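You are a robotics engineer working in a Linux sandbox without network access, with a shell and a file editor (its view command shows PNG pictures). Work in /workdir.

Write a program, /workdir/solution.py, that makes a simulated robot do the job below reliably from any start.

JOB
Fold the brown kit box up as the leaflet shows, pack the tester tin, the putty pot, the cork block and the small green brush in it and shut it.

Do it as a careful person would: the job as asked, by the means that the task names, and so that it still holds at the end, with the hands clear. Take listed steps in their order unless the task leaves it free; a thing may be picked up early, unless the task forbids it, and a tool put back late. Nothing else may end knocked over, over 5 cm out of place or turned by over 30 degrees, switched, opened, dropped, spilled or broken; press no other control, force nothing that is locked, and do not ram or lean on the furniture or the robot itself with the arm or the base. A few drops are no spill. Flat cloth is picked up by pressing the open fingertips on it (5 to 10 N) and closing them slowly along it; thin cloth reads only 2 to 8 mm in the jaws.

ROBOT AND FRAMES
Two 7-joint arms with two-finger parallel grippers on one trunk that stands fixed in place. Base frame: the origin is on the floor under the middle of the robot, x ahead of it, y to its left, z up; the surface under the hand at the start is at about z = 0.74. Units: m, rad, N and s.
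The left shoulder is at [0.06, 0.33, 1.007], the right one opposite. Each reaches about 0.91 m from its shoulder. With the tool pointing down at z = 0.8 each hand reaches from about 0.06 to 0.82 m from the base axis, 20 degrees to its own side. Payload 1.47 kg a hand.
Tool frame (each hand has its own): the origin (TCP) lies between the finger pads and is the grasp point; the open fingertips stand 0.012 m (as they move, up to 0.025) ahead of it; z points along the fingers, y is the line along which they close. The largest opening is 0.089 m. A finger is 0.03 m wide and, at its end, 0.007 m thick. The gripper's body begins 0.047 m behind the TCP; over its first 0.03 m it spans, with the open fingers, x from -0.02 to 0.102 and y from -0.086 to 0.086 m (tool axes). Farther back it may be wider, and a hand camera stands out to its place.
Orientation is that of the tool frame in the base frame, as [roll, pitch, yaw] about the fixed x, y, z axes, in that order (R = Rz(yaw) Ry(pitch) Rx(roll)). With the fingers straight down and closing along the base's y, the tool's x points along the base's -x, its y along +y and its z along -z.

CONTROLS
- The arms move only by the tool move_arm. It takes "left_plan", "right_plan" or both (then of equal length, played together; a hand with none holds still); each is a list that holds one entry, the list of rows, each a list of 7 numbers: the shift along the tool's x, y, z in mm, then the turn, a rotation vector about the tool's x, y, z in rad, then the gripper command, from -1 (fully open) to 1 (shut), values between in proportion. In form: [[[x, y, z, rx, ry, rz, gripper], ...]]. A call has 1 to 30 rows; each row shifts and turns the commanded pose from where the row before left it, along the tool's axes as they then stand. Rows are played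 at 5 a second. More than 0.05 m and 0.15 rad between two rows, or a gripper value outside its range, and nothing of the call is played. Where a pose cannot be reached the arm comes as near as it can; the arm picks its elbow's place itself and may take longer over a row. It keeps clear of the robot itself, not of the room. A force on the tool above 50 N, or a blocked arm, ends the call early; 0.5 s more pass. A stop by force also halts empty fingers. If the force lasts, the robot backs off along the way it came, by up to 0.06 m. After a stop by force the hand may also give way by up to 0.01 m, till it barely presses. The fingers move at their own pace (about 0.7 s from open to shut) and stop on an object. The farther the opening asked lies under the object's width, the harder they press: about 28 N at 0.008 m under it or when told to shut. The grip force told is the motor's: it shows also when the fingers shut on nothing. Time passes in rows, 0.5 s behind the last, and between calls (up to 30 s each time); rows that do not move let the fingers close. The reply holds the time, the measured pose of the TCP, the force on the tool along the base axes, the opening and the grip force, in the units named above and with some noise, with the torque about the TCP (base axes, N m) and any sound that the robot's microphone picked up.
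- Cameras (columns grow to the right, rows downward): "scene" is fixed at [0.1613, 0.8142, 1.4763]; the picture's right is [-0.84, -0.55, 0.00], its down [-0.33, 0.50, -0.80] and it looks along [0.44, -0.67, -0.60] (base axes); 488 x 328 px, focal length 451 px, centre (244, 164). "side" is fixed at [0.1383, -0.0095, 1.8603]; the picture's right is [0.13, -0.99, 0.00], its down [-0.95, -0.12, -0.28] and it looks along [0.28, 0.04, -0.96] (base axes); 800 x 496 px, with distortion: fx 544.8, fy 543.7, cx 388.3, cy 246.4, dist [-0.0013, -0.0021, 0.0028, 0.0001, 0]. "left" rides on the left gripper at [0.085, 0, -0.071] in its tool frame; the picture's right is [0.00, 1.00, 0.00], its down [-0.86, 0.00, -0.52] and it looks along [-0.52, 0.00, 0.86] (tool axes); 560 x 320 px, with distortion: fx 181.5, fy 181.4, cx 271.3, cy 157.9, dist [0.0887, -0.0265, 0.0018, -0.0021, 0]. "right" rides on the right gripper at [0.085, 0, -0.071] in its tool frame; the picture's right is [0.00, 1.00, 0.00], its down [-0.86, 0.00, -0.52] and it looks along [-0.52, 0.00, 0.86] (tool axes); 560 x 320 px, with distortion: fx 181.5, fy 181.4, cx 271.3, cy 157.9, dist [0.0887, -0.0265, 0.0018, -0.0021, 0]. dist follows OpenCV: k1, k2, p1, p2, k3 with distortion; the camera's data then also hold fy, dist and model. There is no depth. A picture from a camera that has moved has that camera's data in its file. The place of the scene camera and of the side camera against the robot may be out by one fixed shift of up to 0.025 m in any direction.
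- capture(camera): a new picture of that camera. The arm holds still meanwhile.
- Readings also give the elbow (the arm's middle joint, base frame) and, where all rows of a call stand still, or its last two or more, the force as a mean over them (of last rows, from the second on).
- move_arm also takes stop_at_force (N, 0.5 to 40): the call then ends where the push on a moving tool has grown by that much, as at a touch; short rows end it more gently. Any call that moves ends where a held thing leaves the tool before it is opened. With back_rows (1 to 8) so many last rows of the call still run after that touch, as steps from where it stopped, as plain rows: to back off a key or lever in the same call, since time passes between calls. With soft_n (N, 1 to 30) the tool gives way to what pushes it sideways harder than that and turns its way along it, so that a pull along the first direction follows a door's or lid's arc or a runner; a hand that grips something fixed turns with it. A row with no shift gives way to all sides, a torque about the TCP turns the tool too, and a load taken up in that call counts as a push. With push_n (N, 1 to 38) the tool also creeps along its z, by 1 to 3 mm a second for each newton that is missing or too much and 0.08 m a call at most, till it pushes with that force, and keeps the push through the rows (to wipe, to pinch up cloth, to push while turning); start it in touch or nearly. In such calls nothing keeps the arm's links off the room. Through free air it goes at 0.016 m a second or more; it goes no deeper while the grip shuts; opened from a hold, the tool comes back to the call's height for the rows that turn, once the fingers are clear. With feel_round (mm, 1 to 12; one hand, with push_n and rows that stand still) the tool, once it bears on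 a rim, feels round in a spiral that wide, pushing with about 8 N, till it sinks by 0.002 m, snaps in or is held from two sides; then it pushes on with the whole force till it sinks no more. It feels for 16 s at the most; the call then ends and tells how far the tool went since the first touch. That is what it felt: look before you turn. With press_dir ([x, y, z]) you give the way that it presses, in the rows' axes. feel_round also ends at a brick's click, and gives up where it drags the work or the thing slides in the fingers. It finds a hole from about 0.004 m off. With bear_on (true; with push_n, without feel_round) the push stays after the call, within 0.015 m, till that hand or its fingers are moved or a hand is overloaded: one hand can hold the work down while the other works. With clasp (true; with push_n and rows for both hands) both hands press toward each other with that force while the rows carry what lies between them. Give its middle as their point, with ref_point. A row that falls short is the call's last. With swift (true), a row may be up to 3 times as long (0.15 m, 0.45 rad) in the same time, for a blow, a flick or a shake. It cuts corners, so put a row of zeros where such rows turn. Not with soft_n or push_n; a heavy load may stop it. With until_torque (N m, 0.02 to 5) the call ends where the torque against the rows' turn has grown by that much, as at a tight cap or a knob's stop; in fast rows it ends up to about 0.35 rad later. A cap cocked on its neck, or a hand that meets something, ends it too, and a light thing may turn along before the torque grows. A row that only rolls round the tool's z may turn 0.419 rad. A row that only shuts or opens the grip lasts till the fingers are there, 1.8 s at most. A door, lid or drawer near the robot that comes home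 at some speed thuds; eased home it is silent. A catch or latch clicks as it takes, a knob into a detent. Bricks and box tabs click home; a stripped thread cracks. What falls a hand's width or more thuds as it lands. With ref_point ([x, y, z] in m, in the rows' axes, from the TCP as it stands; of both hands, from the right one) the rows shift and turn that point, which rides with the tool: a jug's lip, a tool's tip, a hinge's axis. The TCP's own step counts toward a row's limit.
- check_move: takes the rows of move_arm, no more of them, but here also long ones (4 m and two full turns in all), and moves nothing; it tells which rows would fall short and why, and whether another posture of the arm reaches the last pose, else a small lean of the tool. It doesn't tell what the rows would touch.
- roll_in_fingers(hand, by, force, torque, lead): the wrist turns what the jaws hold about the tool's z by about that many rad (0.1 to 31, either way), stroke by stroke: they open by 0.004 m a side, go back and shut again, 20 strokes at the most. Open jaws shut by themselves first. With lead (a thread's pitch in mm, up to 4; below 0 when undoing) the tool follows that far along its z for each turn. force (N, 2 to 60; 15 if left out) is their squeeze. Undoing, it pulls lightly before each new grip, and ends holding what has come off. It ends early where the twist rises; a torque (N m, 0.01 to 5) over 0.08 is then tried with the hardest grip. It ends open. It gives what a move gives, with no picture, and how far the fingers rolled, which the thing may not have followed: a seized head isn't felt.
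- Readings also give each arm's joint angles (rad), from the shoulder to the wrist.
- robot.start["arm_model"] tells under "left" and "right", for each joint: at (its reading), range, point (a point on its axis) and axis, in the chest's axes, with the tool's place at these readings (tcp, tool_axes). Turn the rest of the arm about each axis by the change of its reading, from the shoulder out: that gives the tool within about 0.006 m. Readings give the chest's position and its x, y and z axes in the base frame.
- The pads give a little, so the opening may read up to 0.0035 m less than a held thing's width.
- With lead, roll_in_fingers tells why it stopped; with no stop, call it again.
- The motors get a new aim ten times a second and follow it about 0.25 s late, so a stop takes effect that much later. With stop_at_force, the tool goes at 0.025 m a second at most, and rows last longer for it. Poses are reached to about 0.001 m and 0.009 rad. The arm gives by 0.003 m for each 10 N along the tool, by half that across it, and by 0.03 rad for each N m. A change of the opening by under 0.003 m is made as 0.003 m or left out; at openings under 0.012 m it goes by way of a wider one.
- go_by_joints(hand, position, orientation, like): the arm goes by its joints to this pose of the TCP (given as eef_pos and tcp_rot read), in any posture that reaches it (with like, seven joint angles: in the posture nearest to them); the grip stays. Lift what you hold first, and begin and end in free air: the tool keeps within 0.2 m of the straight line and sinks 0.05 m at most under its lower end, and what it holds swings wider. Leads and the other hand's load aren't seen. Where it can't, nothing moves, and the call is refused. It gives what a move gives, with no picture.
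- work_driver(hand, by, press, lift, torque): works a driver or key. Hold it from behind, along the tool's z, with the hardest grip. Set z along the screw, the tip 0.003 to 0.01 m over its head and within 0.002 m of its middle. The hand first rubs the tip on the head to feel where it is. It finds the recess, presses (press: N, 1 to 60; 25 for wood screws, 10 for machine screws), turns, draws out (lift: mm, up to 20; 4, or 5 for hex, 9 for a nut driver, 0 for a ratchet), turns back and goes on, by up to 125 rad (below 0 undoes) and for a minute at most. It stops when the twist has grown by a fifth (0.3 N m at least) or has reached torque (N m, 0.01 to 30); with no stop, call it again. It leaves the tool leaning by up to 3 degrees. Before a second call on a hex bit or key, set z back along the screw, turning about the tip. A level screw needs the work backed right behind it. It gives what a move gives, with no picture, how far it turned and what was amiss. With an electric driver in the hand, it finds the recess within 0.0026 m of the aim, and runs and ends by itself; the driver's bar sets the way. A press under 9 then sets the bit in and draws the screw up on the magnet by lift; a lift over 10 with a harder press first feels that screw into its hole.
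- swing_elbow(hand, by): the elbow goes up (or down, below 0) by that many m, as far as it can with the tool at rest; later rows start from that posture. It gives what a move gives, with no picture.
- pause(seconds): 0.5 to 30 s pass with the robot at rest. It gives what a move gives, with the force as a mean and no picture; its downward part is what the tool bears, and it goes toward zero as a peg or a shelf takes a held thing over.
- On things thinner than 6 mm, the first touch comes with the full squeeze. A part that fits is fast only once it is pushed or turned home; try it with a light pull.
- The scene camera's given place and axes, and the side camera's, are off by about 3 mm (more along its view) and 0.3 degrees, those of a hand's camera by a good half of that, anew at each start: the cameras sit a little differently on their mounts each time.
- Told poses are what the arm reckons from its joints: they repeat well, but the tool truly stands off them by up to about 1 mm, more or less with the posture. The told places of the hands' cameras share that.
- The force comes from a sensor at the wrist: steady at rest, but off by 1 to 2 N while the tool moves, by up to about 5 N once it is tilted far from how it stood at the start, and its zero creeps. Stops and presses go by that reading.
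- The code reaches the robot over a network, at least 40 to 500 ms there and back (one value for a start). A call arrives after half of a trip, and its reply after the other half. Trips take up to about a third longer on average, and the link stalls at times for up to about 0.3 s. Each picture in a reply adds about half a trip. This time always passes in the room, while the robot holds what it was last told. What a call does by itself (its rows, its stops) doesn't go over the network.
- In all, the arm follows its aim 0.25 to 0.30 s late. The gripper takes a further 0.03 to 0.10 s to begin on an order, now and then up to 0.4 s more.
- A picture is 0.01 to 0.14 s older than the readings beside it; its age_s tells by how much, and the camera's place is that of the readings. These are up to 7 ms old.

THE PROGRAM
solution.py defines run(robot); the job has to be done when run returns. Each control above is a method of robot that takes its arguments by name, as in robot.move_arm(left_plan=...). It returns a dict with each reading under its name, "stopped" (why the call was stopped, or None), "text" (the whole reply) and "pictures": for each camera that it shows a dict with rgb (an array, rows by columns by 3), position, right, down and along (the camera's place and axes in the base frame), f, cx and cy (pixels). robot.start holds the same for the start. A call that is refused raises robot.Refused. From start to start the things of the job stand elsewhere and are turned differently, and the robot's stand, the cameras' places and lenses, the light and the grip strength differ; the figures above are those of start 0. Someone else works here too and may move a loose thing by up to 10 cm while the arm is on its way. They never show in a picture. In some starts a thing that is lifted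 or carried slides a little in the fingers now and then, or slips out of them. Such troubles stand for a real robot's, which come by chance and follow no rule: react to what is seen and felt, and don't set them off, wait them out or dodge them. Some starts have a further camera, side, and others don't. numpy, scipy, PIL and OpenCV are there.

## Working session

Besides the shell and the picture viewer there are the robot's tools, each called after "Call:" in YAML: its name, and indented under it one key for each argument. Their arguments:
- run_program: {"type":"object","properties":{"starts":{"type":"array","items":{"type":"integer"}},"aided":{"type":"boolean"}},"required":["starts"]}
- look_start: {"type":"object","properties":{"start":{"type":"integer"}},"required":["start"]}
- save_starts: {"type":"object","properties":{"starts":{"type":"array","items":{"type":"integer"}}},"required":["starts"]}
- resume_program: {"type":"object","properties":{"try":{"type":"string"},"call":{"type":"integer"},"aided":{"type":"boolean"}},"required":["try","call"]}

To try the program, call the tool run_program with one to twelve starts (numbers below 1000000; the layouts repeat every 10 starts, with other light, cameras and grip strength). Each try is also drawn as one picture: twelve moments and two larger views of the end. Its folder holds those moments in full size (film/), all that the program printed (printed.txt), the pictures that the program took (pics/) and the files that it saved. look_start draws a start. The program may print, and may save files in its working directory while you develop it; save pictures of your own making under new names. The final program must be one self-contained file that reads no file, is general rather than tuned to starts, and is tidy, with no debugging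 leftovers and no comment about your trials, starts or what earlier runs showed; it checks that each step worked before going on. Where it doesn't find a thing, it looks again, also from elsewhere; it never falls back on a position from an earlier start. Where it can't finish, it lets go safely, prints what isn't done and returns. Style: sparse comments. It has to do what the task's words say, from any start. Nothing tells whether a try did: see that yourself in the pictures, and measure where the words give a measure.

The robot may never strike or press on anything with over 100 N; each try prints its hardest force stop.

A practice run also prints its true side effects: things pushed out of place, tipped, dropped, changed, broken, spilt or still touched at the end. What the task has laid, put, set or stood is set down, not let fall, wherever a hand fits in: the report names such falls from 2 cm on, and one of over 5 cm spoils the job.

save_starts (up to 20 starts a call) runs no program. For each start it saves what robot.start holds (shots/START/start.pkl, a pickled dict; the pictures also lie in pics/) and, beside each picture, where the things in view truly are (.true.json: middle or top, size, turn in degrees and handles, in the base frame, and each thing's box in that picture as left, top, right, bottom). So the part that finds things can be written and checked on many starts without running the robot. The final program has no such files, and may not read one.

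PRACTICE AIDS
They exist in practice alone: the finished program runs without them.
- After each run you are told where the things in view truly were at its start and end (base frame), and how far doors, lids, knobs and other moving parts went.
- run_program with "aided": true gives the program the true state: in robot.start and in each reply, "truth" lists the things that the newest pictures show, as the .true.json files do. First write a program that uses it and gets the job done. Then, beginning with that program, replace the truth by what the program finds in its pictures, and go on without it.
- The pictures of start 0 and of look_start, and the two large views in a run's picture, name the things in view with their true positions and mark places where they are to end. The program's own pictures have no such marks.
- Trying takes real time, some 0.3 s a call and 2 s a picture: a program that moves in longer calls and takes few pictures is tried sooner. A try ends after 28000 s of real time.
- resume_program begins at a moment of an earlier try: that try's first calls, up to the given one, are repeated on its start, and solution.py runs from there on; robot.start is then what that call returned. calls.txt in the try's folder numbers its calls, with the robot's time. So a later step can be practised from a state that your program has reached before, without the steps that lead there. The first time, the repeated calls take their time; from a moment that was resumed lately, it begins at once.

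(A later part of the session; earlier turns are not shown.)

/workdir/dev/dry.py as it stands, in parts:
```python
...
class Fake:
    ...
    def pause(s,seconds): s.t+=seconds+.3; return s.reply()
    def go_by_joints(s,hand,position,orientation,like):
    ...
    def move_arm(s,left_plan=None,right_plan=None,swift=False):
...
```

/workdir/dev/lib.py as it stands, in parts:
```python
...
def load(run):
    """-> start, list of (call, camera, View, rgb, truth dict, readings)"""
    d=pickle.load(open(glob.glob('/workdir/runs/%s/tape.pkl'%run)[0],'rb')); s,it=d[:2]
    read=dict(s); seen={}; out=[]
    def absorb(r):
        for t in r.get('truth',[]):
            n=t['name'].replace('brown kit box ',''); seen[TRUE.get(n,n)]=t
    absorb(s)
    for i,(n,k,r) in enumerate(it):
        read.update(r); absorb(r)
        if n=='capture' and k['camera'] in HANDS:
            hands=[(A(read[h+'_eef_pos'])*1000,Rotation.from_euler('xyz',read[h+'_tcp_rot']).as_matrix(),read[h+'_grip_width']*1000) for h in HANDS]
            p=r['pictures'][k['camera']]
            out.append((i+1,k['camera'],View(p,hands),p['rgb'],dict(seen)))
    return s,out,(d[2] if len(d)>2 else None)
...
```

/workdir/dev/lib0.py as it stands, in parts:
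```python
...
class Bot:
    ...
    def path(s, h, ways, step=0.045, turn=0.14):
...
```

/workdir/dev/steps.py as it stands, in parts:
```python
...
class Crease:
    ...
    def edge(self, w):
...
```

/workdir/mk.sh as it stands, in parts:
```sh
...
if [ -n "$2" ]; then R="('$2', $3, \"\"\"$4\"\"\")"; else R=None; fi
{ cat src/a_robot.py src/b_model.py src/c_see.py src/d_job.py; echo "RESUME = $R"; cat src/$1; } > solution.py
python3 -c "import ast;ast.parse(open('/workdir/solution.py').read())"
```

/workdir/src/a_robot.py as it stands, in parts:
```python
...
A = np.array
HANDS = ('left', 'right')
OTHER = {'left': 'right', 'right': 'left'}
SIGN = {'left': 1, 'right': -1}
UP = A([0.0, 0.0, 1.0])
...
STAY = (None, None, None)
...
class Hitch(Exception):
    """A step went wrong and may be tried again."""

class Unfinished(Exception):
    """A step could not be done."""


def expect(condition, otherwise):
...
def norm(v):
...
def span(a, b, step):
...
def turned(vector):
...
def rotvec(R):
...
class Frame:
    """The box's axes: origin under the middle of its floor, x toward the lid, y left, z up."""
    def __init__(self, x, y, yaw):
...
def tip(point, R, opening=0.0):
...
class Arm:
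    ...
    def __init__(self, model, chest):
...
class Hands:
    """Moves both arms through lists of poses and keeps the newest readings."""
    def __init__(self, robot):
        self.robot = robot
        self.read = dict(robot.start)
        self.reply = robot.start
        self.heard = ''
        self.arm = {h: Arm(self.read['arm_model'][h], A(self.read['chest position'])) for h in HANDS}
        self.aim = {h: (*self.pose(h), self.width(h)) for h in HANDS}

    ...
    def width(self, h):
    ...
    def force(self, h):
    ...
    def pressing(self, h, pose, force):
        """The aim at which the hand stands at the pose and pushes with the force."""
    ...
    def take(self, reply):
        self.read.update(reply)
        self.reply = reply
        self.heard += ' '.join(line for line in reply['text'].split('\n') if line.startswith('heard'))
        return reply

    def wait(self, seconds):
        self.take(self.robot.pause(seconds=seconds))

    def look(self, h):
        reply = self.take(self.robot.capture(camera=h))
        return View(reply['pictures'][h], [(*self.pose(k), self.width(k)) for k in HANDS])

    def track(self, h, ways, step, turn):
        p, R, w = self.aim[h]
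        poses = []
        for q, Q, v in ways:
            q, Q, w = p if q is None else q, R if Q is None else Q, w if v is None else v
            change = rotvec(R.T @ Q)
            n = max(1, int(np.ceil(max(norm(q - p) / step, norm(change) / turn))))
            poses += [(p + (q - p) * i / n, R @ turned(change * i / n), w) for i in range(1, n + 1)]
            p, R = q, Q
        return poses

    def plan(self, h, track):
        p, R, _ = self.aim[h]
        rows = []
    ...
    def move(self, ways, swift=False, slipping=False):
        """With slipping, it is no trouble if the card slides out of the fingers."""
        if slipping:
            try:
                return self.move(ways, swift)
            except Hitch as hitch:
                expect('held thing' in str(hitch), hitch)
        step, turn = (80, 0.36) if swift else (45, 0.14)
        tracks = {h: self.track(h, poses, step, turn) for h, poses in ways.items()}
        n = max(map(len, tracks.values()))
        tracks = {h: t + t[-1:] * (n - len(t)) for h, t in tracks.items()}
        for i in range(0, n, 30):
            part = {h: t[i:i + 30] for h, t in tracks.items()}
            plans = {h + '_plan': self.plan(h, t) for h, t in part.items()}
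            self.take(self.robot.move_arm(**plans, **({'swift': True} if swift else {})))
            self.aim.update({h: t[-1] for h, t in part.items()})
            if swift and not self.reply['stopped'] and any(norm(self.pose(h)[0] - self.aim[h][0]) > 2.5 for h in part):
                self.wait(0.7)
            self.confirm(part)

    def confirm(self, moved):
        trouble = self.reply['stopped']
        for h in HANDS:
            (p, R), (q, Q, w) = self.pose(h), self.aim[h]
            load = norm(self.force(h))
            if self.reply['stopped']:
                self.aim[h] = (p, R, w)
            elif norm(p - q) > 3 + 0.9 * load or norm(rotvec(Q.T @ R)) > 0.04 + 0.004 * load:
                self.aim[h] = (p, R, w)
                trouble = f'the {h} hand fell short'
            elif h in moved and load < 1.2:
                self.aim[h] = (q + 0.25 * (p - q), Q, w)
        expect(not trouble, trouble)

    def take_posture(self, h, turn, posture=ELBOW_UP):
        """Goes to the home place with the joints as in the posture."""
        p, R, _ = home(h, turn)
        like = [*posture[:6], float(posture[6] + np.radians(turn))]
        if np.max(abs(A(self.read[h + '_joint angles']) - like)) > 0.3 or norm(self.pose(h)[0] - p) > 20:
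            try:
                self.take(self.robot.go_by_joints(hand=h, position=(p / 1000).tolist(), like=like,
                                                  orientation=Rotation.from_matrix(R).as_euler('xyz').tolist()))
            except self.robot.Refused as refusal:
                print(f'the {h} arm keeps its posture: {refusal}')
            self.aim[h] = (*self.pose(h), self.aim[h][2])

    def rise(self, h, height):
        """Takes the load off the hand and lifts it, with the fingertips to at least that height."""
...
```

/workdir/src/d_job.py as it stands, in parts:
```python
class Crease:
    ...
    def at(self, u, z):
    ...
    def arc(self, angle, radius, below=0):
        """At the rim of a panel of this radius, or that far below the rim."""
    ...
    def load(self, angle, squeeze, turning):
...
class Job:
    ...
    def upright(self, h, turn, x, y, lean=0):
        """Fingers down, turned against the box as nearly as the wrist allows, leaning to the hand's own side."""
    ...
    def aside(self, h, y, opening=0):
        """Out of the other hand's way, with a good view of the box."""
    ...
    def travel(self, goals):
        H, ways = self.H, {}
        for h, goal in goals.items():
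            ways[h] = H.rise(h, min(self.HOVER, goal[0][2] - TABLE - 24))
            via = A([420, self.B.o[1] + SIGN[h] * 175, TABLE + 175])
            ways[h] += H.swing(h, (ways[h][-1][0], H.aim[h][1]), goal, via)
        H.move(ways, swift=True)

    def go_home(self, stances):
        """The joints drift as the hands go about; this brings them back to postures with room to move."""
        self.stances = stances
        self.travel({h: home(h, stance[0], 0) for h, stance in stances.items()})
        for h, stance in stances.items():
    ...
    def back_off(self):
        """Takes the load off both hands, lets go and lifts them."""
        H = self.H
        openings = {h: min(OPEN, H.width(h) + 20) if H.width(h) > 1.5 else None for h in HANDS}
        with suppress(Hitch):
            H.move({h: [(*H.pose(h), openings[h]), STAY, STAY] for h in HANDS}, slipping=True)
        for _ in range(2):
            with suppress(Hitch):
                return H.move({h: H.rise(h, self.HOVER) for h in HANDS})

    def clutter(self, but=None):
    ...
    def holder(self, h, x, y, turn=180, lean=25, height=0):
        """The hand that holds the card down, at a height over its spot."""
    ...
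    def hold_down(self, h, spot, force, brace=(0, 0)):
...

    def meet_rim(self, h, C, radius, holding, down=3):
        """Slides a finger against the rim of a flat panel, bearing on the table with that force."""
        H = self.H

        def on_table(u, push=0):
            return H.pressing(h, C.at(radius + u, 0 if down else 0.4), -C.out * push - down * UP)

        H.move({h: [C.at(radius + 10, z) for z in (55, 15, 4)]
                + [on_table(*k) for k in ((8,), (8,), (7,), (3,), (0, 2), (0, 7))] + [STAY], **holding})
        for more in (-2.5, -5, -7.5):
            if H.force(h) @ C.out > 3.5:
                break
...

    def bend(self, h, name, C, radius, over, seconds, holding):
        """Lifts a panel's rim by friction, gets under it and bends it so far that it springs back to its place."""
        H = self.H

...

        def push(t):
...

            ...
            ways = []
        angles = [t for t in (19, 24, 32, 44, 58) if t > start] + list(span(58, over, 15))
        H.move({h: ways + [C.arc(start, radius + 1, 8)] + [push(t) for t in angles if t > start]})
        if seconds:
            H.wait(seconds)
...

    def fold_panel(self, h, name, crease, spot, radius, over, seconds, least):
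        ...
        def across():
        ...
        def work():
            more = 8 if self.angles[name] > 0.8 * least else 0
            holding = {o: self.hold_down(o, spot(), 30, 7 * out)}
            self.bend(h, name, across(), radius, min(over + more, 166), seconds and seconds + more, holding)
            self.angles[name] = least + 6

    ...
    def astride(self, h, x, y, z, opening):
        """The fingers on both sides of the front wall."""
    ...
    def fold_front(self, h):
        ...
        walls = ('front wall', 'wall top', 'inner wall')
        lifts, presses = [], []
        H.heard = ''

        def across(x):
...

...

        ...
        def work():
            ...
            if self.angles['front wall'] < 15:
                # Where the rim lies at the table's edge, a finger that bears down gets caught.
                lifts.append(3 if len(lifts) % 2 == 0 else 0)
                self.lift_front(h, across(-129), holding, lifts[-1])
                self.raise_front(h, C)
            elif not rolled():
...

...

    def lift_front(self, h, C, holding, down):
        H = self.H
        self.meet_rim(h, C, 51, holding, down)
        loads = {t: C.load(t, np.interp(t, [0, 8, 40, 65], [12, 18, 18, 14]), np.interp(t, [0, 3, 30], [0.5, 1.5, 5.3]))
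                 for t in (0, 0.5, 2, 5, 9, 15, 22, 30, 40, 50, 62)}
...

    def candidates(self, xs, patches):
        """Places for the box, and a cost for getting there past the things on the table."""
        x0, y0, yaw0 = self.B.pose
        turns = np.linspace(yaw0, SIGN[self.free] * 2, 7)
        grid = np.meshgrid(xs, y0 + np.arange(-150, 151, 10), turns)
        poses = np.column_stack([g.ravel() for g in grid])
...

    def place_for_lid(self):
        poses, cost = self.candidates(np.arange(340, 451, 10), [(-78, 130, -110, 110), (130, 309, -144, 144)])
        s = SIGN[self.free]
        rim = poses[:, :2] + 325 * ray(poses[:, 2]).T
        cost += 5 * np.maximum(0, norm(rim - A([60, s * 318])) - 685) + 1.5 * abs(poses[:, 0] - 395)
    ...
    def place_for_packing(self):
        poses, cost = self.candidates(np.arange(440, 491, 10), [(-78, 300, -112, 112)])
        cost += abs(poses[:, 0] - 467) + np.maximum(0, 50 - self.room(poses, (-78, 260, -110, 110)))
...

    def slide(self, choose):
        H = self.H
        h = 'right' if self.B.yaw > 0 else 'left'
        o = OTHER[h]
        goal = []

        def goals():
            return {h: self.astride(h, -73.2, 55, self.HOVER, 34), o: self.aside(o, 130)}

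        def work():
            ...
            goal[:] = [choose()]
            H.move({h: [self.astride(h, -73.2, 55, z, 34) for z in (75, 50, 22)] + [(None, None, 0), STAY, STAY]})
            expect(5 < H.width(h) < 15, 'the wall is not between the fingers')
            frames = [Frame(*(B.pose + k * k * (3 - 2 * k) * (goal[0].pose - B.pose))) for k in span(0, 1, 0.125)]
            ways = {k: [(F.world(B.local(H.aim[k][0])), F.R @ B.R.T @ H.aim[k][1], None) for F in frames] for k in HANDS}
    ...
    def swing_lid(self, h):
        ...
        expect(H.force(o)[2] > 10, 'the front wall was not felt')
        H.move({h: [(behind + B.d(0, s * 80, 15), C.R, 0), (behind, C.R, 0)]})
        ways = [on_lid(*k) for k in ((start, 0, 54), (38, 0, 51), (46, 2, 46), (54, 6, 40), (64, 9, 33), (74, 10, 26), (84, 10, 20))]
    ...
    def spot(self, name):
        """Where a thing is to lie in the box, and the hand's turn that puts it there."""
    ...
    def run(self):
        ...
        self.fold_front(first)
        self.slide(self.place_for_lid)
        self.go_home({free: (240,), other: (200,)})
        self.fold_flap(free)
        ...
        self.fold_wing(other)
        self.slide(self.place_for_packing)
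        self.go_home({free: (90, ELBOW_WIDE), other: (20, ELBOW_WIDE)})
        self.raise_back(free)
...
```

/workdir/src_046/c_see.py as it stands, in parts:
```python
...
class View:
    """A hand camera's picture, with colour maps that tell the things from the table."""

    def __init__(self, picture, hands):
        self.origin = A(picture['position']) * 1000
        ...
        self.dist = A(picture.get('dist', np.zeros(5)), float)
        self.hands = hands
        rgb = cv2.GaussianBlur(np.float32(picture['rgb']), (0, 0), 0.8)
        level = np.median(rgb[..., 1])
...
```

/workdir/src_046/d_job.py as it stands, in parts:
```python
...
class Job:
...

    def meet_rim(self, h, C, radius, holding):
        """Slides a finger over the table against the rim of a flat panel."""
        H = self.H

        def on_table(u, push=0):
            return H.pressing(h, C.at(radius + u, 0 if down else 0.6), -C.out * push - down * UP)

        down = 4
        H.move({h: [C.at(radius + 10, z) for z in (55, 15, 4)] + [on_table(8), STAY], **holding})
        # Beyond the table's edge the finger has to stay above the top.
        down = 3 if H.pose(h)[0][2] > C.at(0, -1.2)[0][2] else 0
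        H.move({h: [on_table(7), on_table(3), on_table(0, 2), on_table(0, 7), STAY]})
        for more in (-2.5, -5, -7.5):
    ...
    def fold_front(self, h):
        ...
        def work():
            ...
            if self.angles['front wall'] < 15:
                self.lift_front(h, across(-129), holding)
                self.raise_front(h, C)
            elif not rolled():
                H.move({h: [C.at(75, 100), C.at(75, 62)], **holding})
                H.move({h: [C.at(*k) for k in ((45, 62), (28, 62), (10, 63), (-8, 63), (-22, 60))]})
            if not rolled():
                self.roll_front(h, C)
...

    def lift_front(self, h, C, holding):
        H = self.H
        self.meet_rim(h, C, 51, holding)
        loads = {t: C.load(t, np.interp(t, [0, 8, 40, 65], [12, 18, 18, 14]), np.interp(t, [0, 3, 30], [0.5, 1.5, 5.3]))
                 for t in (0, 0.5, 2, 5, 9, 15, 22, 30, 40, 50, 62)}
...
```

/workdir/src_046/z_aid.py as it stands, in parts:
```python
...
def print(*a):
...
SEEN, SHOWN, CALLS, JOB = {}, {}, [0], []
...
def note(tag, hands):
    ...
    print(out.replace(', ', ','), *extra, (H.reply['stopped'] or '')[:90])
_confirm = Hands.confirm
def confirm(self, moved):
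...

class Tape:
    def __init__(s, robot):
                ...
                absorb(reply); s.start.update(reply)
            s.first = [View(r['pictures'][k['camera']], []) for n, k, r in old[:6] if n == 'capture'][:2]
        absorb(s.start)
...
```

```bash
cd /workdir && sed -n 178,190p runs/047_start3/log.txt | cut -c1-260; sed -n 43,62p runs/047_start3/log.txt | cut -c1-220;  sed -n 25,33p runs/047_start8/log.txt | cut -c1-220; sed -n 132,143p runs/047_start8/log.txt | cut -c1-220
```

```text
#212 423 travel L[-94.5,183.2,235.7] F[0.1,-0.1,0.4] R[-88.8,-196.8,234.2] F[0.1,-0.4,0.1] 
== shutting the lid
#214 430 travel L[-84.0,25.7,126.3] F[0.6,0.6,0.1] R[150.0,-190.7,150.6] F[-0.4,-0.2,0.2] 
  look [471.   5.  -1.] {'bw': 40, 'lid': 0}
#217 433 swing_lid L[-83.8,24.6,47.0] F[-2.7,-1.1,26.9] R[271.6,-190.1,119.7] F[-0.4,-0.3,0.1] 
#218 435 swing_lid R[272.5,-64.2,50.8] F[-0.7,-0.0,0.0] box(4,3,2) stopped in row 4 (left hand): the force on the tool passed its limit at 50 N (the readings
shutting the lid: stopped in row 4 (left hand): the force on the tool passed its limit at 50 N (the readings are from after the stop); the commanded pose is now the measured one
#219 437 back_off L[-82.9,25.0,47.8] F[-0.7,1.4,5.1] R[272.8,-64.5,51.2] F[-0.3,-0.2,-0.1] box(4,3,2) 
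#220 438 back_off L[-83.2,25.1,113.8] F[0.6,0.8,0.1] R[273.0,-64.5,115.4] F[-0.8,-0.2,0.2] box(4,3,2) 
#221 442 travel L[-93.0,183.6,235.1] F[0.6,0.3,0.6] R[-88.0,-196.5,234.6] F[-0.2,-0.5,0.2] box(-1,2,-2) 
#222 444 travel L[-84.5,25.5,126.8] F[0.5,0.2,-0.1] R[149.7,-190.0,151.5] F[-0.6,-0.1,0.0] box(-1,2,-2) 
  look [470.   7.  -3.] {'bw': 40, 'lid': 0}
#225 448 swing_lid L[-84.4,26.3,47.1] F[-4.4,2.1,24.5] R[272.5,-190.0,118.8] F[-0.7,-0.2,0.1] bw=36 
== rolling the front wall into its slots
#56 128 travel L[-196.9,11.5,115.4] F[0.4,0.2,0.2] R[31.2,-75.8,118.3] F[-0.6,-0.3,0.1] 
  look [457.  36.  13.] {'fw': 0, 'wt': 0, 'iw': 0}
#59 131 meet_rim L[-185.6,11.7,2.3] F[1.0,0.7,5.8] R[31.7,-23.1,4.9] F[-2.5,-1.3,3.7] stopped in row 11 (left hand): the force on the tool passed its limit at 50 N (the reading
rolling the front wall into its slots: stopped in row 11 (left hand): the force on the tool passed its limit at 50 N (the readings are from after the stop); the commanded pose is now the measured one
#60 133 back_off L[-185.6,11.7,2.3] F[0.6,0.8,5.9] R[31.8,-23.0,4.6] F[-2.1,-1.5,4.2] 
#61 135 back_off L[-187.5,11.6,113.0] F[0.5,-0.2,-0.5] R[31.3,-23.0,112.1] F[-0.7,-0.2,0.0] 
#63 139 travel L[-41.1,166.9,233.6] F[0.2,-0.2,0.0] R[-126.3,-203.1,234.3] F[-0.2,-0.6,0.2] 
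#64 143 travel L[-197.9,12.1,114.0] F[0.6,-0.2,-0.3] R[31.7,-75.9,116.8] F[-0.6,-0.2,0.0] 
  look [457.  36.  13.] {'fw': 0, 'wt': 0, 'iw': 0}
#67 147 meet_rim L[-185.8,10.9,2.5] F[-2.1,-0.4,4.5] R[31.9,-24.2,3.5] F[0.1,-6.4,40.2] 
#68 148 meet_rim L[-182.9,10.8,2.9] F[-2.9,0.4,5.2] 
#69 149 meet_rim L[-180.1,10.5,3.0] F[-2.5,0.1,4.9] 
#70 150 meet_rim L[-177.6,10.2,3.0] F[-2.7,0.3,5.0] 
rolling the front wall into its slots: the rim was not felt
#71 152 back_off L[-177.1,10.6,3.0] F[-0.5,-0.9,2.5] R[32.1,-23.8,4.6] F[-1.8,-1.3,4.9] 
#72 154 back_off L[-178.3,11.0,113.9] F[0.1,-0.2,-0.4] R[31.6,-23.7,113.7] F[-0.9,-0.2,0.1] 
#73 157 travel L[-41.0,167.9,234.2] F[-0.2,-0.1,0.0] R[-126.6,-202.4,235.2] F[-0.2,-0.9,0.3] 
#74 160 travel L[-199.1,10.5,115.3] F[0.5,-0.1,0.1] R[31.5,-75.9,117.6] F[-0.5,-0.2,0.0] 
  look [457.  36.  13.] {'fw': 0, 'wt': 0, 'iw': 0}
#35 90 work R[100.0,-140.9,27.3] F[0.2,-0.0,0.2] rbe=94 
#36 94 work R[-46.5,-89.6,19.3] F[-0.2,0.3,0.7] rfe=166 
#38 100 work R[-99.8,-141.8,27.8] F[0.1,-0.1,0.1] rfe=92 
#39 102 work R[-44.5,-138.2,27.9] F[0.2,-0.1,0.0] rs=92 
#41 106 travel L[27.1,71.3,118.3] F[-0.1,-1.3,1.0] R[18.8,-143.7,115.6] F[0.3,-0.1,0.2] 
folding the right ears: the left hand fell short
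#42 108 back_off L[29.3,75.2,117.5] F[-0.1,-1.3,1.0] R[18.7,-143.7,115.6] F[0.3,-0.1,-0.2] 
#43 110 back_off L[29.4,75.0,118.6] F[-0.1,-1.3,1.1] R[18.6,-143.5,116.4] F[0.0,0.0,-0.1] 
#44 112 travel L[-133.0,321.1,236.1] F[0.3,0.2,-0.1] R[-139.2,-59.6,235.6] F[0.2,-0.4,-0.6] 
  look [472. -42.  -2.] {} tester tin [-6.2 63.8] -167.0 0
== packing the putty pot
#167 390 travel L[50.4,230.2,171.1] F[-0.1,-0.5,0.1] w89 R[-120.2,-287.4,123.0] F[0.0,-0.3,0.4] w89 lid=0 
  look [472. -42.  -2.] {} putty pot [-121.  -287.4] -10.0 0
#170 393 work R[-120.2,-287.6,13.8] F[0.1,-0.6,0.2] w75 
#171 396 work R[-121.1,-287.4,6.4] F[0.0,-0.7,-0.0] w42 
packing the putty pot: the grip missed
#172 398 back_off L[50.3,230.1,170.8] F[-0.1,-0.2,0.1] w89 R[-121.1,-287.4,9.6] F[0.1,-0.3,-0.1] w62 
#173 400 back_off L[50.4,229.9,171.0] F[-0.2,-0.2,0.1] w89 R[-121.3,-287.5,118.8] F[0.1,-0.8,0.7] w62 
#174 402 travel L[-99.6,229.1,235.2] F[-0.2,-0.2,0.3] R[-87.3,-152.0,234.7] F[-0.1,-0.4,0.2] 
#175 405 travel L[50.6,230.1,170.0] F[-0.4,-0.4,0.2] w89 R[-120.1,-286.9,122.3] F[0.3,-0.5,0.3] w89 
  look [472. -42.  -2.] {} putty pot [-154.  -346.6] -10.0 0
```

```bash
cd /workdir && sed -n 62,72p runs/047_start3/log.txt | cut -c1-220; ls runs/047_start5/film runs/047_start5/pics | head -70 | tr '\n' ' '; sed -n 104,110p runs/047_start5/calls.txt | cut -c1-200; python3 - <<'EOF'
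import pickle,numpy as np
d=pickle.load(open('/workdir/runs/047_start5/tape.pkl','rb'))
for i in (105,106):
    print(d[1][i][2]['text'][:1500]); print()
EOF
```

```text
  look [457.  36.  13.] {'fw': 0, 'wt': 0, 'iw': 0}
#77 163 meet_rim L[-187.1,11.0,0.1] F[-4.6,-1.2,3.5] R[32.8,-23.9,3.4] F[2.5,-5.4,37.5] 
#78 166 lift_front L[-161.6,11.2,44.0] F[-8.7,-1.4,6.6] iw=22 wt=38 
#79 168 lift_front L[-196.7,10.8,5.2] F[0.5,-0.2,-0.3] iw=7 wt=15 
#80 171 raise_front L[-53.4,10.9,74.8] F[-3.9,-0.8,1.7] fw=91 iw=17 wt=37 
#81 173 roll_front L[-31.1,11.7,41.4] F[-0.4,-0.6,3.2] rfe=95 wt=91 
#82 174 roll_front L[-35.4,10.7,23.2] F[1.7,1.1,5.5] iw=37 rfe=93 wt=99 
#83 176 lock_front R[-61.4,-89.9,99.0] F[-0.5,-0.3,0.4] w72 
#84 179 lock_front R[-60.8,-65.8,9.1] F[-0.6,-2.1,-0.4] w50 iw=35 box(-7,2,-1) 
#85 180 lock_front R[-66.8,-65.7,10.1] F[-0.2,-2.2,0.5] w26 fw=89 iw=62 lfe=90 rfe=90 box(-1,2,0) 
#86 182 lock_front R[-71.2,-65.2,10.1] F[-0.9,-1.4,2.6] w21 iw=85 wt=82 box(-2,3,-1) 
runs/047_start5/film: 00_0s.png 01_30s.png 02_57s.png 03_81s.png 04_105s.png 05_128s.png 06_162s.png 07_195s.png 08_248s.png 09_311s.png 10_369s.png 11_445s.png  runs/047_start5/pics: 000_left.json 000_left.png 000_right.json 000_right.png 000_scene.json 000_scene.png 000_side.json 000_side.png 004_left.json 004_left.png 005_right.json 005_right.png 007_left.json 007_left.png 008_right.json 008_right.png 018_left.json 018_left.png 019_right.json 019_right.png 022_left.json 022_left.png 023_right.json 023_right.png 032_left.json 032_left.png 033_right.json 033_right.png 036_left.json 036_left.png 037_right.json 037_right.png 050_left.json 050_left.png 051_right.json 051_right.png 053_left.json 053_left.png 054_right.json 054_right.png 068_left.json 068_left.png 069_right.json 069_right.png 073_left.json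 073_left.png 074_right.json 074_right.png 101_left.json 101_left.png 102_right.json 102_right.png 104_left.json 104_left.png 105_right.json 104 188.5 s move_arm
105 190.9 s move_arm
106 194.7 s move_arm
107 195.5 s pause
108 197.2 s move_arm
109 198.6 s move_arm
110 200.1 s move_arm
t: 194.7
left_eef_pos: [0.5754, -0.0567, 0.7653]
left_tcp_rot: [2.695, -0.021, -0.033]
left_wrist_force: [-3.2, 12.5, 34.4]
left_moment: [0.01, 0.38, -0.21]
left_grip_width: 0.0
left_grip_force: 19.7
left_joint angles: [0.422, 0.735, 0.175, 1.698, 0.531, 0.538, 0.065]
left_elbow: [0.271, 0.2258, 1.1899]
right_eef_pos: [0.5763, -0.166, 0.7787]
right_tcp_rot: [-3.14, -0.002, -0.037]
right_wrist_force: [0.4, -0.8, 3.8]
right_moment: [0.0, -0.08, -0.01]
right_grip_width: 0.0
right_grip_force: 19.5
right_joint angles: [0.635, 0.532, -0.351, 1.937, 0.272, 0.714, 0.157]
right_elbow: [0.2248, -0.231, 1.2339]
right joints allow a turn about the tool's z of: [3.316, -4.014]
chest position: [-0.0006, 0.0004, 1.0068]
chest axes: [[1.0, 0.0, 0.0008], [0.0, 1.0, -0.0004], [-0.0008, 0.0004, 1.0]]

t: 195.5
left_eef_pos: [0.5739, -0.0657, 0.7668]
left_tcp_rot: [2.697, -0.026, -0.04]
left_wrist_force: [-1.8, 1.2, 4.2]
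left_mean force: [-4.16, 9.84, 32.28]
left_moment: [0.01, 0.13, -0.04]
left_grip_width: 0.0
left_grip_force: 19.2
left_joint angles: [0.438, 0.738, 0.171, 1.688, 0.522, 0.536, 0.08]
left_elbow: [0.2691, 0.2219, 1.1887]
right_eef_pos: [0.5756, -0.1653, 0.7782]
right_tcp_rot: [3.14, 0.003, -0.037]
right_wrist_force: [0.0, -2.4, 1.9]
right_mean force: [-0.02, -0.63, 3.39]
right_moment: [-0.04, -0.04, 0.03]
right_grip_width: 0.0
right_grip_force: 19.8
right_joint angles: [0.639, 0.532, -0.351, 1.937, 0.269, 0.721, 0.164]
right_elbow: [0.224, -0.2309, 1.2342]
chest position: [-0.0002, 0.0001, 1.0069]
chest axes: [[1.0, 0.0, 0.0001], [0.0, 1.0, 0.0], [-0.0001, 0.0, 1.0]]
stops so far: 1, the hardest at 352 N
stopped (left hand): the force on the tool passed its limit at 352 N (the readings are from after the stop); the commanded pose is now the measured one
```

```bash
cd /workdir && python3 - <<'EOF'
import pickle,glob,re,os
n=0;tot=0
for f in sorted(glob.glob('runs/*/tape.pkl')):
    try: d=pickle.load(open(f,'rb'))
    except Exception as e: continue
    it=d[1] if isinstance(d,tuple) else d
    n+=1
    log=open(os.path.dirname(f)+'/log.txt').read().split('\n') if os.path.exists(os.path.dirname(f)+'/log.txt') else []
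    prev=None; T=0; last=None
    for i,x in enumerate(it):
        try: nm,k,r=x
        except: break
        if not isinstance(r,dict): continue
        if prev and 't' in r and 'left_wrist_force' in r:
            if max(prev.get('left_wrist_force',[0,0,0])[2],prev.get('right_wrist_force',[0,0,0])[2])>18: T+=r['t']-prev['t']
        if 'left_wrist_force' in r: prev=r
        s=r.get('stopped')
        if s and 'force on the tool' in s:
            l=[q for q in log if q.startswith('#%d '%(i+1))]
            print(f[5:-9],i+1,nm,re.sub(r'the force on the tool passed its limit| \(the read.*|stopped','',s),(l[0].split(' stopped')[0][:130] if l else ''))
    tot+=T
print(n,'tapes; seconds with a hand pressing >18 N:',round(tot))
EOF
```

```text
015_start0 19 move_arm  in row 3 (right hand):  at 50 N 
033_start0 77 move_arm  in row 5 (left hand):  at 64 N 
034_start0 92 move_arm  in row 2 (right hand):  at 56 N 
035_start0 84 move_arm  in row 7 (right hand):  at 75 N 
040_start0 111 move_arm  in row 4 (right hand):  at 70 N 
044_start0 55 move_arm  in row 6 (right hand):  at 56 N #55 106 roll_front R[-30.7,-17.7,53.8] F[-2.4,-1.1,5.8] iw=51 lfe=105 rfe=106 wt=41 stops so far: 1, the hardest at 56 N
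044_start2 69 move_arm  in row 7 (left hand):  at 60 N #69 127 travel L[-130.3,51.5,119.0] F[-1.5,1.6,1.4] R[-166.1,-18.2,153.1] F[2.8,-2.4,-0.9] w10 rbe=105 wt=57 box(-108,57,16) stops
044_start4 63 move_arm  in row 6 (right hand):  at 59 N #63 119 roll_front R[-41.0,-4.0,55.2] F[-0.5,-0.3,3.5] iw=51 wt=42 stops so far: 1, the hardest at 59 N
044_start6 55 move_arm  in row 6 (left hand):  at 53 N #55 106 roll_front L[-36.8,3.5,55.2] F[-0.9,0.5,3.5] iw=49 lfe=102 rfe=102 wt=42 stops so far: 1, the hardest at 53 N
047_start3 59 move_arm  in row 11 (left hand):  at 50 N #59 131 meet_rim L[-185.6,11.7,2.3] F[1.0,0.7,5.8] R[31.7,-23.1,4.9] F[-2.5,-1.3,3.7]
047_start3 218 move_arm  in row 4 (left hand):  at 50 N #218 435 swing_lid R[272.5,-64.2,50.8] F[-0.7,-0.0,0.0] box(4,3,2)
047_start5 107 pause  (left hand):  at 352 N 
60 tapes; seconds with a hand pressing >18 N: 5038
```

```bash
cd /workdir && cat > dev/reck.py <<'EOF'
exec(open('/workdir/dev/lib.py').read())
s,it=pickle.load(open('/workdir/runs/%s/tape.pkl'%sys.argv[1],'rb'))[:2]
def pose(r,h): return A(r[h+'_eef_pos'])*1000,Rotation.from_euler('xyz',r[h+'_tcp_rot']).as_matrix()
aim={h:pose(s,h) for h in HANDS}; out=[]
for i,(n,k,r) in enumerate(it):
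    tag=''
    if n=='move_arm':
        for h in HANDS:
            for row in k.get(h+'_plan',[[]])[0]:
                p,R=aim[h]; aim[h]=(p+R@row[:3],R@turned(row[3:6]))
    if n=='go_by_joints': aim[k['hand']]=(A(k['position'])*1000,Rotation.from_euler('xyz',k['orientation']).as_matrix()); out.append('J'+k['hand'][0])
    if r['stopped']: aim={h:pose(r,h) for h in HANDS}; out.append('STOP')
    if n=='capture' and k['camera']=='right':
        out.append('%d:'%(i+1)+'/'.join('%.1f,%.0f'%(norm(pose(r,h)[0]-aim[h][0]),1000*norm(rotvec(aim[h][1].T@pose(r,h)[1]))) for h in HANDS))
print(' '.join(out))
EOF
python3 dev/reck.py 047_start7; python3 dev/reck.py 047_start3;  python3 dev/reck.py 047_start8
```

```text
Traceback (most recent call last):
  File "/workdir/dev/reck.py", line 14, in <module>
    out.append('%d:'%(i+1)+'/'.join('%.1f,%.0f'%(norm(pose(r,h)[0]-aim[h][0]),1000*norm(rotvec(aim[h][1].T@pose(r,h)[1]))) for h in HANDS))
                           ~~~~~~~~^^^^^^^^^^^^^^^^^^^^^^^^^^^^^^^^^^^^^^^^^^^^^^^^^^^^^^^^^^^^^^^^^^^^^^^^^^^^^^^^^^^^^^^^^^^^^^^^^^^^^^^
  File "/workdir/dev/reck.py", line 14, in <genexpr>
    out.append('%d:'%(i+1)+'/'.join('%.1f,%.0f'%(norm(pose(r,h)[0]-aim[h][0]),1000*norm(rotvec(aim[h][1].T@pose(r,h)[1]))) for h in HANDS))
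                                                      ~~~~^^^^^
  File "/workdir/dev/reck.py", line 3, in pose
    def pose(r,h): return A(r[h+'_eef_pos'])*1000,Rotation.from_euler('xyz',r[h+'_tcp_rot']).as_matrix()
                            ~^^^^^^^^^^^^^^
KeyError: 'left_eef_pos'
Traceback (most recent call last):
  File "/workdir/dev/reck.py", line 14, in <module>
    out.append('%d:'%(i+1)+'/'.join('%.1f,%.0f'%(norm(pose(r,h)[0]-aim[h][0]),1000*norm(rotvec(aim[h][1].T@pose(r,h)[1]))) for h in HANDS))
                           ~~~~~~~~^^^^^^^^^^^^^^^^^^^^^^^^^^^^^^^^^^^^^^^^^^^^^^^^^^^^^^^^^^^^^^^^^^^^^^^^^^^^^^^^^^^^^^^^^^^^^^^^^^^^^^^
  File "/workdir/dev/reck.py", line 14, in <genexpr>
    out.append('%d:'%(i+1)+'/'.join('%.1f,%.0f'%(norm(pose(r,h)[0]-aim[h][0]),1000*norm(rotvec(aim[h][1].T@pose(r,h)[1]))) for h in HANDS))
                                                      ~~~~^^^^^
  File "/workdir/dev/reck.py", line 3, in pose
    def pose(r,h): return A(r[h+'_eef_pos'])*1000,Rotation.from_euler('xyz',r[h+'_tcp_rot']).as_matrix()
                            ~^^^^^^^^^^^^^^
KeyError: 'left_eef_pos'
Traceback (most recent call last):
  File "/workdir/dev/reck.py", line 14, in <module>
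    out.append('%d:'%(i+1)+'/'.join('%.1f,%.0f'%(norm(pose(r,h)[0]-aim[h][0]),1000*norm(rotvec(aim[h][1].T@pose(r,h)[1]))) for h in HANDS))
                           ~~~~~~~~^^^^^^^^^^^^^^^^^^^^^^^^^^^^^^^^^^^^^^^^^^^^^^^^^^^^^^^^^^^^^^^^^^^^^^^^^^^^^^^^^^^^^^^^^^^^^^^^^^^^^^^
  File "/workdir/dev/reck.py", line 14, in <genexpr>
    out.append('%d:'%(i+1)+'/'.join('%.1f,%.0f'%(norm(pose(r,h)[0]-aim[h][0]),1000*norm(rotvec(aim[h][1].T@pose(r,h)[1]))) for h in HANDS))
                                                      ~~~~^^^^^
  File "/workdir/dev/reck.py", line 3, in pose
    def pose(r,h): return A(r[h+'_eef_pos'])*1000,Rotation.from_euler('xyz',r[h+'_tcp_rot']).as_matrix()
                            ~^^^^^^^^^^^^^^
KeyError: 'left_eef_pos'
```

```bash
cd /workdir && sed -i 's/^    tag=.*/    read.update(r); r=read/; s/^aim={h:pose(s,h) for h in HANDS}; out=\[\]/aim={h:pose(s,h) for h in HANDS}; out=[]; read=dict(s)/' dev/reck.py && python3 dev/reck.py 047_start7; python3 dev/reck.py 047_start3;  python3 dev/reck.py 047_start8; python3 - <<'EOF'
import pickle
d=pickle.load(open('/workdir/runs/047_start7/tape.pkl','rb'))
for n,k,r in d[1][:8]:
    if n=='capture': print(k, list(r), r['text'][:300], {a:b for a,b in r['pictures'][k['camera']].items() if a!='rgb'}); break
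EOF
```

```text
Jl Jr 4:0.5,5/0.4,4 7:0.5,6/0.6,4 16:2.0,4/0.5,1 19:1.2,1/0.2,3 27:0.6,1/1.5,5 30:1.4,1/0.7,6 42:1.4,1/2.7,3 45:1.4,5/0.4,2 56:0.9,2/1.2,2 60:1.2,3/1.7,4 80:0.6,11/1.1,1 83:0.8,1/1.4,3 88:0.7,4/0.6,6 Jl 94:0.4,5/0.6,3 101:1.4,2/1.1,4 104:0.9,6/0.8,5 112:2.3,4/0.7,1 115:0.6,6/0.9,5 124:2.0,2/1.3,2 127:1.4,5/1.7,3 132:0.4,3/1.3,4 Jr Jl 139:0.6,2/0.9,3 148:0.9,2/1.1,4 Jl Jr 154:1.0,4/1.2,5 163:0.7,5/0.4,5 166:0.3,5/0.1,5 175:0.3,2/0.3,5 178:1.1,3/0.6,1 187:0.4,2/0.7,1 190:0.6,2/0.4,4 199:0.7,2/0.7,3 Jl 204:0.6,2/1.8,8 STOP 226:0.4,2/1.4,3
Jl Jr 4:0.4,3/0.7,4 7:0.6,6/0.7,7 15:0.1,2/1.3,4 18:0.3,5/0.3,3 26:0.4,2/1.1,2 29:1.3,2/0.5,3 40:1.2,4/1.2,3 43:0.7,5/0.3,4 54:0.7,4/0.9,3 58:1.4,2/0.7,4 STOP 66:2.4,4/2.1,3 76:2.9,6/2.1,4 96:2.9,3/2.5,4 99:3.0,5/2.5,3 104:2.3,4/2.8,5 108:3.7,4/1.3,4 115:3.3,3/1.7,4 118:2.9,5/1.5,2 126:4.0,6/2.2,3 129:3.7,6/2.5,9 137:3.0,2/2.1,7 140:3.4,4/3.0,4 145:2.8,8/2.7,4 Jr Jl 151:0.9,3/1.8,5 160:0.5,3/1.4,3 Jl Jr 166:0.6,4/1.1,4 175:0.5,4/0.9,4 178:0.6,2/1.0,2 187:0.5,2/0.6,3 190:0.4,3/2.0,1 199:0.5,4/0.9,1 202:0.9,1/1.3,4 211:0.8,1/0.6,5 Jl 216:0.5,3/0.2,2 STOP 224:0.9,6/1.6,2 STOP 245:1.1,5/1.4,2
Jl Jr 4:0.8,2/0.3,4 8:1.3,5/2.1,3 16:0.8,2/0.8,4 19:0.9,4/0.3,3 27:1.0,2/0.7,3 31:0.9,3/0.8,3 47:1.5,9/1.2,4 50:0.6,2/0.8,7 61:0.9,3/1.1,2 65:2.2,2/0.6,3 86:0.8,1/1.1,3 89:1.4,2/1.9,3 94:1.0,2/1.0,2 99:1.3,3/0.9,5 106:1.3,3/1.5,1 109:1.8,5/1.3,2 117:2.5,4/1.7,3 120:0.7,3/1.3,2 128:1.2,2/0.5,5 131:0.7,5/1.1,4 136:0.9,5/0.9,2 Jr Jl 142:0.2,3/1.3,6 151:0.5,4/2.9,5 Jl Jr 157:0.7,4/0.9,4 166:0.4,4/0.9,5 169:1.1,3/0.8,4 177:0.5,2/0.8,3 180:0.7,2/0.4,7 189:0.8,2/1.0,3 192:0.1,5/1.0,3 201:0.9,1/1.1,3 204:1.9,4/0.7,2 213:0.6,4/0.4,3 Jl 218:0.3,2/2.1,4 STOP 239:0.5,5/1.5,4
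{'camera': 'left'} ['stopped', 'text', 'taken', 'truth', 'pictures'] taken {'position': array([0.4654, 0.1907, 1.0703]), 'right': array([-8.e-04, -1.e+00, -1.e-03]), 'down': array([-8.555e-01,  2.000e-04,  5.179e-01]), 'along': array([-0.5179,  0.0012, -0.8555]), 'f': 181.5, 'cx': 271.3, 'cy': 157.9, 'fy': 181.4, 'dist': array([ 0.0887, -0.0265,  0.0018, -0.0021,  0.    ]), 'model': 'radial', 'age_s': 0.022}
```

```bash
cd /workdir && python3 - <<'EOF'
def sub(path, old, new):
    s = open(path).read()
    assert s.count(old) == 1, (path, old, s.count(old))
    open(path, 'w').write(s.replace(old, new))
R, J = 'src/a_robot.py', 'src/d_job.py'
sub(R, """        self.heard = ''
""", """        self.heard = ''
        self.adrift = False
""")
sub(R, """        self.heard += ' '.join(line for line in reply['text'].split('\\n') if line.startswith('heard'))
        return reply

    def wait(self, seconds):
        self.take(self.robot.pause(seconds=seconds))

    def look(self, h):
        reply = self.take(self.robot.capture(camera=h))
        return View(reply['pictures'][h], [(*self.pose(k), self.width(k)) for k in HANDS])
""", """        self.heard += ' '.join(line for line in reply['text'].split('\\n') if line.startswith('heard'))
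        if reply['stopped']:
            self.lose_aim()
            raise Hitch(reply['stopped'])

    def lose_aim(self):
        self.aim = {h: (*self.pose(h), self.aim[h][2]) for h in HANDS}
        self.adrift = True

    def anchor(self):
        \"\"\"With the hands free and at rest, their poses tell the commanded ones again.\"\"\"
        self.wait(1)
        self.lose_aim()
        self.adrift = False

    def wait(self, seconds):
        self.take(self.robot.pause(seconds=seconds))

    def look(self, h):
        picture = self.robot.capture(camera=h)['pictures'][h]
        return View(picture, h, {k: (*self.pose(k), self.width(k)) for k in HANDS})
""")
sub(R, """            self.take(self.robot.move_arm(**plans, **({'swift': True} if swift else {})))
            self.aim.update({h: t[-1] for h, t in part.items()})
            if swift and not self.reply['stopped'] and any(norm(self.pose(h)[0] - self.aim[h][0]) > 2.5 for h in part):
                self.wait(0.7)
            self.confirm(part)

    def confirm(self, moved):
        trouble = self.reply['stopped']
        for h in HANDS:
            (p, R), (q, Q, w) = self.pose(h), self.aim[h]
            load = norm(self.force(h))
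            if self.reply['stopped']:
                self.aim[h] = (p, R, w)
            elif norm(p - q) > 3 + 0.9 * load or norm(rotvec(Q.T @ R)) > 0.04 + 0.004 * load:
                self.aim[h] = (p, R, w)
                trouble = f'the {h} hand fell short'
            elif h in moved and load < 1.2:
                self.aim[h] = (q + 0.25 * (p - q), Q, w)
        expect(not trouble, trouble)
""", """            reply = self.robot.move_arm(**plans, **({'swift': True} if swift else {}))
            self.aim.update({h: t[-1] for h, t in part.items()})
            self.take(reply)
            if swift and max(map(self.lag, part)) > 3:
                self.wait(0.7)
            for h in HANDS:
                load = norm(self.force(h))
                twist = norm(rotvec(self.aim[h][1].T @ self.pose(h)[1]))
                if self.lag(h) > 7 + 0.8 * load or twist > 0.05 + 0.004 * load:
                    self.lose_aim()
                    raise Hitch(f'the {h} hand fell short')

    def lag(self, h):
        return norm(self.pose(h)[0] - self.aim[h][0])
""")
sub(R, """                self.take(self.robot.go_by_joints(hand=h, position=(p / 1000).tolist(), like=like,
                                                  orientation=Rotation.from_matrix(R).as_euler('xyz').tolist()))
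            except self.robot.Refused as refusal:
                print(f'the {h} arm keeps its posture: {refusal}')
            self.aim[h] = (*self.pose(h), self.aim[h][2])
""", """                self.take(self.robot.go_by_joints(hand=h, position=(p / 1000).tolist(), like=like,
                                                  orientation=Rotation.from_matrix(R).as_euler('xyz').tolist()))
                self.aim[h] = (p, R, self.aim[h][2])
            except self.robot.Refused as refusal:
                print(f'the {h} arm keeps its posture: {refusal}')
""")
sub(J, """        H.move(ways, swift=True)

    def go_home""", """        H.move(ways, swift=True)
        if H.adrift:
            H.anchor()
            H.move({h: [goal] for h, goal in goals.items()})

    def go_home""")
sub(J, """        for _ in range(2):
            with suppress(Hitch):
                return H.move({h: H.rise(h, self.HOVER) for h in HANDS})
""", """        for _ in range(3):
            with suppress(Hitch):
                H.move({h: H.rise(h, self.HOVER) for h in HANDS})
                return H.anchor()
""")
sub(J, '''    def meet_rim(self, h, C, radius, holding, down=3):
        """Slides a finger against the rim of a flat panel, bearing on the table with that force."""
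        H = self.H

        def on_table(u, push=0):
            return H.pressing(h, C.at(radius + u, 0 if down else 0.4), -C.out * push - down * UP)

        H.move({h: [C.at(radius + 10, z) for z in (55, 15, 4)]
                + [on_table(*k) for k in ((8,), (8,), (7,), (3,), (0, 2), (0, 7))] + [STAY], **holding})
''', '''    def meet_rim(self, h, C, radius, holding):
        """Slides a finger over the table against the rim of a flat panel."""
        H = self.H

        def on_table(u, push=0, down=3):
            return H.pressing(h, C.at(radius + u, 0), -C.out * push - down * UP)

        H.move({h: [C.at(radius + 9, z) for z in (55, 15, 4)] + [on_table(8, 0, 5), on_table(8, 0, 10), STAY, STAY], **holding})
        if H.force(h)[2] < 4:
            raise Brink('there is no table beside the rim')
        H.move({h: [on_table(*k) for k in ((8,), (7,), (3,), (0, 2), (0, 7))] + [STAY]})
''')
sub(R, '''class Unfinished(Exception):''', '''class Brink(Hitch):
    """The box lies too near the table's edge."""


class Unfinished(Exception):''')
sub(J, "    def bend(self, h, name, C, radius, over, seconds, holding):", "    def bend(self, h, name, C, radius, over, seconds, holding, eased):")
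sub(J, """        angles = [t for t in (19, 24, 32, 44, 58) if t > start] + list(span(58, over, 15))
        H.move({h: ways + [C.arc(start, radius + 1, 8)] + [push(t) for t in angles if t > start]})
""", """        ways += [C.arc(start, radius + 1, 8)] + [push(t) for t in (19, 24, 32, 44, 58, *span(58, over, 15)) if t > start]
        H.move({h: ways, OTHER[h]: [STAY] * (len(ways) - 1) + [eased]})
""")
sub(J, """            self.bend(h, name, across(), radius, min(over + more, 166), seconds and seconds + more, holding)
""", """            eased = self.H.pressing(o, self.holder(o, *spot()), -8 * UP)
            self.bend(h, name, across(), radius, min(over + more, 166), seconds and seconds + more, holding, eased)
""")
sub(J, "holding = {o: self.hold_down(o, spot(), 30, 7 * out)}", "holding = {o: self.hold_down(o, spot(), 27, 7 * out)}")
sub(J, "        lifts, presses = [], []\n", "        presses = []\n")
sub(J, """                # Where the rim lies at the table's edge, a finger that bears down gets caught.
                lifts.append(3 if len(lifts) % 2 == 0 else 0)
                self.lift_front(h, across(-129), holding, lifts[-1])
""", """                try:
                    self.lift_front(h, across(-129), holding)
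                except Brink:
                    self.back_off()
                    return self.slide(self.place_inland, o, self.astride_side)
""")
sub(J, """    def lift_front(self, h, C, holding, down):
        H = self.H
        self.meet_rim(h, C, 51, holding, down)
""", """    def lift_front(self, h, C, holding):
        H = self.H
        self.meet_rim(h, C, 51, holding)
""")
sub(J, '''    def candidates(self, xs, patches):
        """Places for the box, and a cost for getting there past the things on the table."""
        x0, y0, yaw0 = self.B.pose
        turns = np.linspace(yaw0, SIGN[self.free] * 2, 7)
''', '''    def candidates(self, xs, patches, yaw):
        """Places for the box, and a cost for getting there past the things on the table."""
        x0, y0, yaw0 = self.B.pose
        turns = np.linspace(yaw0, yaw, 7)
''')
sub(J, """    def place_for_lid(self):
        poses, cost = self.candidates(np.arange(340, 451, 10), [(-78, 130, -110, 110), (130, 309, -144, 144)])
        s = SIGN[self.free]
""", """    def place_inland(self):
        x, y, yaw = self.B.pose
        poses, cost = self.candidates([x + 35], [(-180, 130, -110, 110), (130, 309, -144, 144)], 0.6 * yaw)
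        return Frame(*poses[np.argmin(cost + 0.3 * abs(poses[:, 1] - y))])

    def place_for_lid(self):
        s = SIGN[self.free]
        poses, cost = self.candidates(np.arange(340, 451, 10), [(-78, 130, -110, 110), (130, 309, -144, 144)], 2 * s)
""")
sub(J, "self.candidates(np.arange(440, 491, 10), [(-78, 300, -112, 112)])", "self.candidates(np.arange(440, 491, 10), [(-78, 300, -112, 112)], 2 * SIGN[self.free])")
sub(J, """    def slide(self, choose):
        H = self.H
        h = 'right' if self.B.yaw > 0 else 'left'
        o = OTHER[h]
        goal = []

        def goals():
            return {h: self.astride(h, -73.2, 55, self.HOVER, 34), o: self.aside(o, 130)}
""", """    def astride_front(self, h, z, opening):
        return self.astride(h, -73.2, 55, z, opening)

    def astride_side(self, h, z, opening):
        return tip(self.B.p(10, SIGN[h] * 106.5, z), self.upright(h, 180, 10, SIGN[h] * 106.5), opening)

    def slide(self, choose, h, grip):
        H, o = self.H, OTHER[h]
        goal = []

        def goals():
            return {h: grip(h, self.HOVER, 34), o: self.aside(o, 130)}
""")
sub(J, """            H.move({h: [self.astride(h, -73.2, 55, z, 34) for z in (75, 50, 22)] + [(None, None, 0), STAY, STAY]})
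            expect(5 < H.width(h) < 15, 'the wall is not between the fingers')
""", """            H.move({h: [grip(h, z, 34) for z in (75, 50, 22)] + [(None, None, 0), STAY, STAY]})
            expect(0.7 < H.width(h) < 15, 'the wall is not between the fingers')
""")
sub(J, "        self.slide(self.place_for_lid)\n", "        self.slide(self.place_for_lid, 'right' if self.B.yaw > 0 else 'left', self.astride_front)\n")
sub(J, "        self.slide(self.place_for_packing)\n", "        self.slide(self.place_for_packing, 'right' if self.B.yaw > 0 else 'left', self.astride_front)\n")
sub(J, "H.move({h: [(behind + B.d(0, s * 80, 15), C.R, 0), (behind, C.R, 0)]})", "H.move({h: [(behind + B.d(0, s * y, z), C.R, 0) for y, z in ((80, 45), (0, 35), (0, 0))]})")
Z='src/z_aid.py'
s=open(Z).read()
a=s.index('_confirm = Hands.confirm'); b=s.index('class Tape')
s=s[:a]+'''_take = Hands.take
def take(self, reply):
    f = sys._getframe(1)
    moved = list(f.f_locals.get('part', [])) if f.f_code.co_name == 'move' else []
    while f.f_code.co_name in ('move', 'wait'): f = f.f_back
    try:
        _take(self, reply)
    finally:
        if JOB and (moved or reply['stopped']): note(f.f_code.co_name, [h for h in HANDS if h in moved or reply['stopped']])
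Hands.take = take

'''+s[b:]
s=s.replace("View(r['pictures'][k['camera']], [])","View(r['pictures'][k['camera']], k['camera'], {})")
open(Z,'w').write(s)
sub('src/c_see.py',"def __init__(self, picture, hands):","def __init__(self, picture, hand, hands):")
sub('src/c_see.py',"        self.hands = hands\n","        self.hand, self.hands = hand, hands\n")
sub('dev/lib.py',"hands=[(A(read[h+'_eef_pos'])*1000,Rotation.from_euler('xyz',read[h+'_tcp_rot']).as_matrix(),read[h+'_grip_width']*1000) for h in HANDS]","hands={h:(A(read[h+'_eef_pos'])*1000,Rotation.from_euler('xyz',read[h+'_tcp_rot']).as_matrix(),read[h+'_grip_width']*1000) for h in HANDS}")
sub('dev/lib.py',"View(p,hands)","View(p,k['camera'],hands)")
EOF
./mk.sh z_aid.py; grep -n "confirm\|def take\|def look\|def move" dev/dry.py; python3 - <<'EOF'
exec(open('/workdir/dev/lib.py').read())
s,V,L=load('047_start3')
print([(c,p,t) for c,p,t,*_ in L])
ims=[cv2.cvtColor(v[3],cv2.COLOR_RGB2BGR) for v in V[:2]+V[16:20]]
cv2.imwrite('/workdir/tmp/m.png',np.vstack([np.hstack(ims[i:i+2]) for i in range(0,len(ims),2)]))
EOF
```

```text
48:    def move_arm(s,left_plan=None,right_plan=None,swift=False):
[(7, ['left side'], None), (15, ['left side'], None), (18, ['right side'], None), (26, ['right side'], None), (29, ['right side', 'right back ear', 'right front ear'], None), (40, ['right side', 'right back ear', 'right front ear'], None), (43, ['left side', 'left back ear', 'left front ear'], None), (54, ['left side', 'left back ear', 'left front ear'], None), (58, ['front wall', 'wall top', 'inner wall'], None), (66, ['front wall', 'wall top', 'inner wall'], None), (76, ['front wall', 'wall top', 'inner wall'], None), (96, ['front wall', 'wall top', 'inner wall'], None), (99, [], None), (104, [], None), (108, ['flap'], None),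 (115, ['flap'], None), (118, ['right wing'], None), (126, ['right wing'], None), (129, ['left wing'], None), (137, ['left wing'], None), (140, [], None), (145, [], None), (151, ['back wall'], None), (160, ['back wall'], None), (166, [], 'tester tin'), (175, [], 'tester tin'), (178, [], 'putty pot'), (187, [], 'putty pot'), (190, [], 'cork block'), (199, [], 'cork block'), (202, [], 'small green brush'), (211, [], 'small green brush'), (216, ['back wall', 'lid'], None), (224, ['back wall', 'lid'], None), (245, ['back wall', 'lid'], None)]
```

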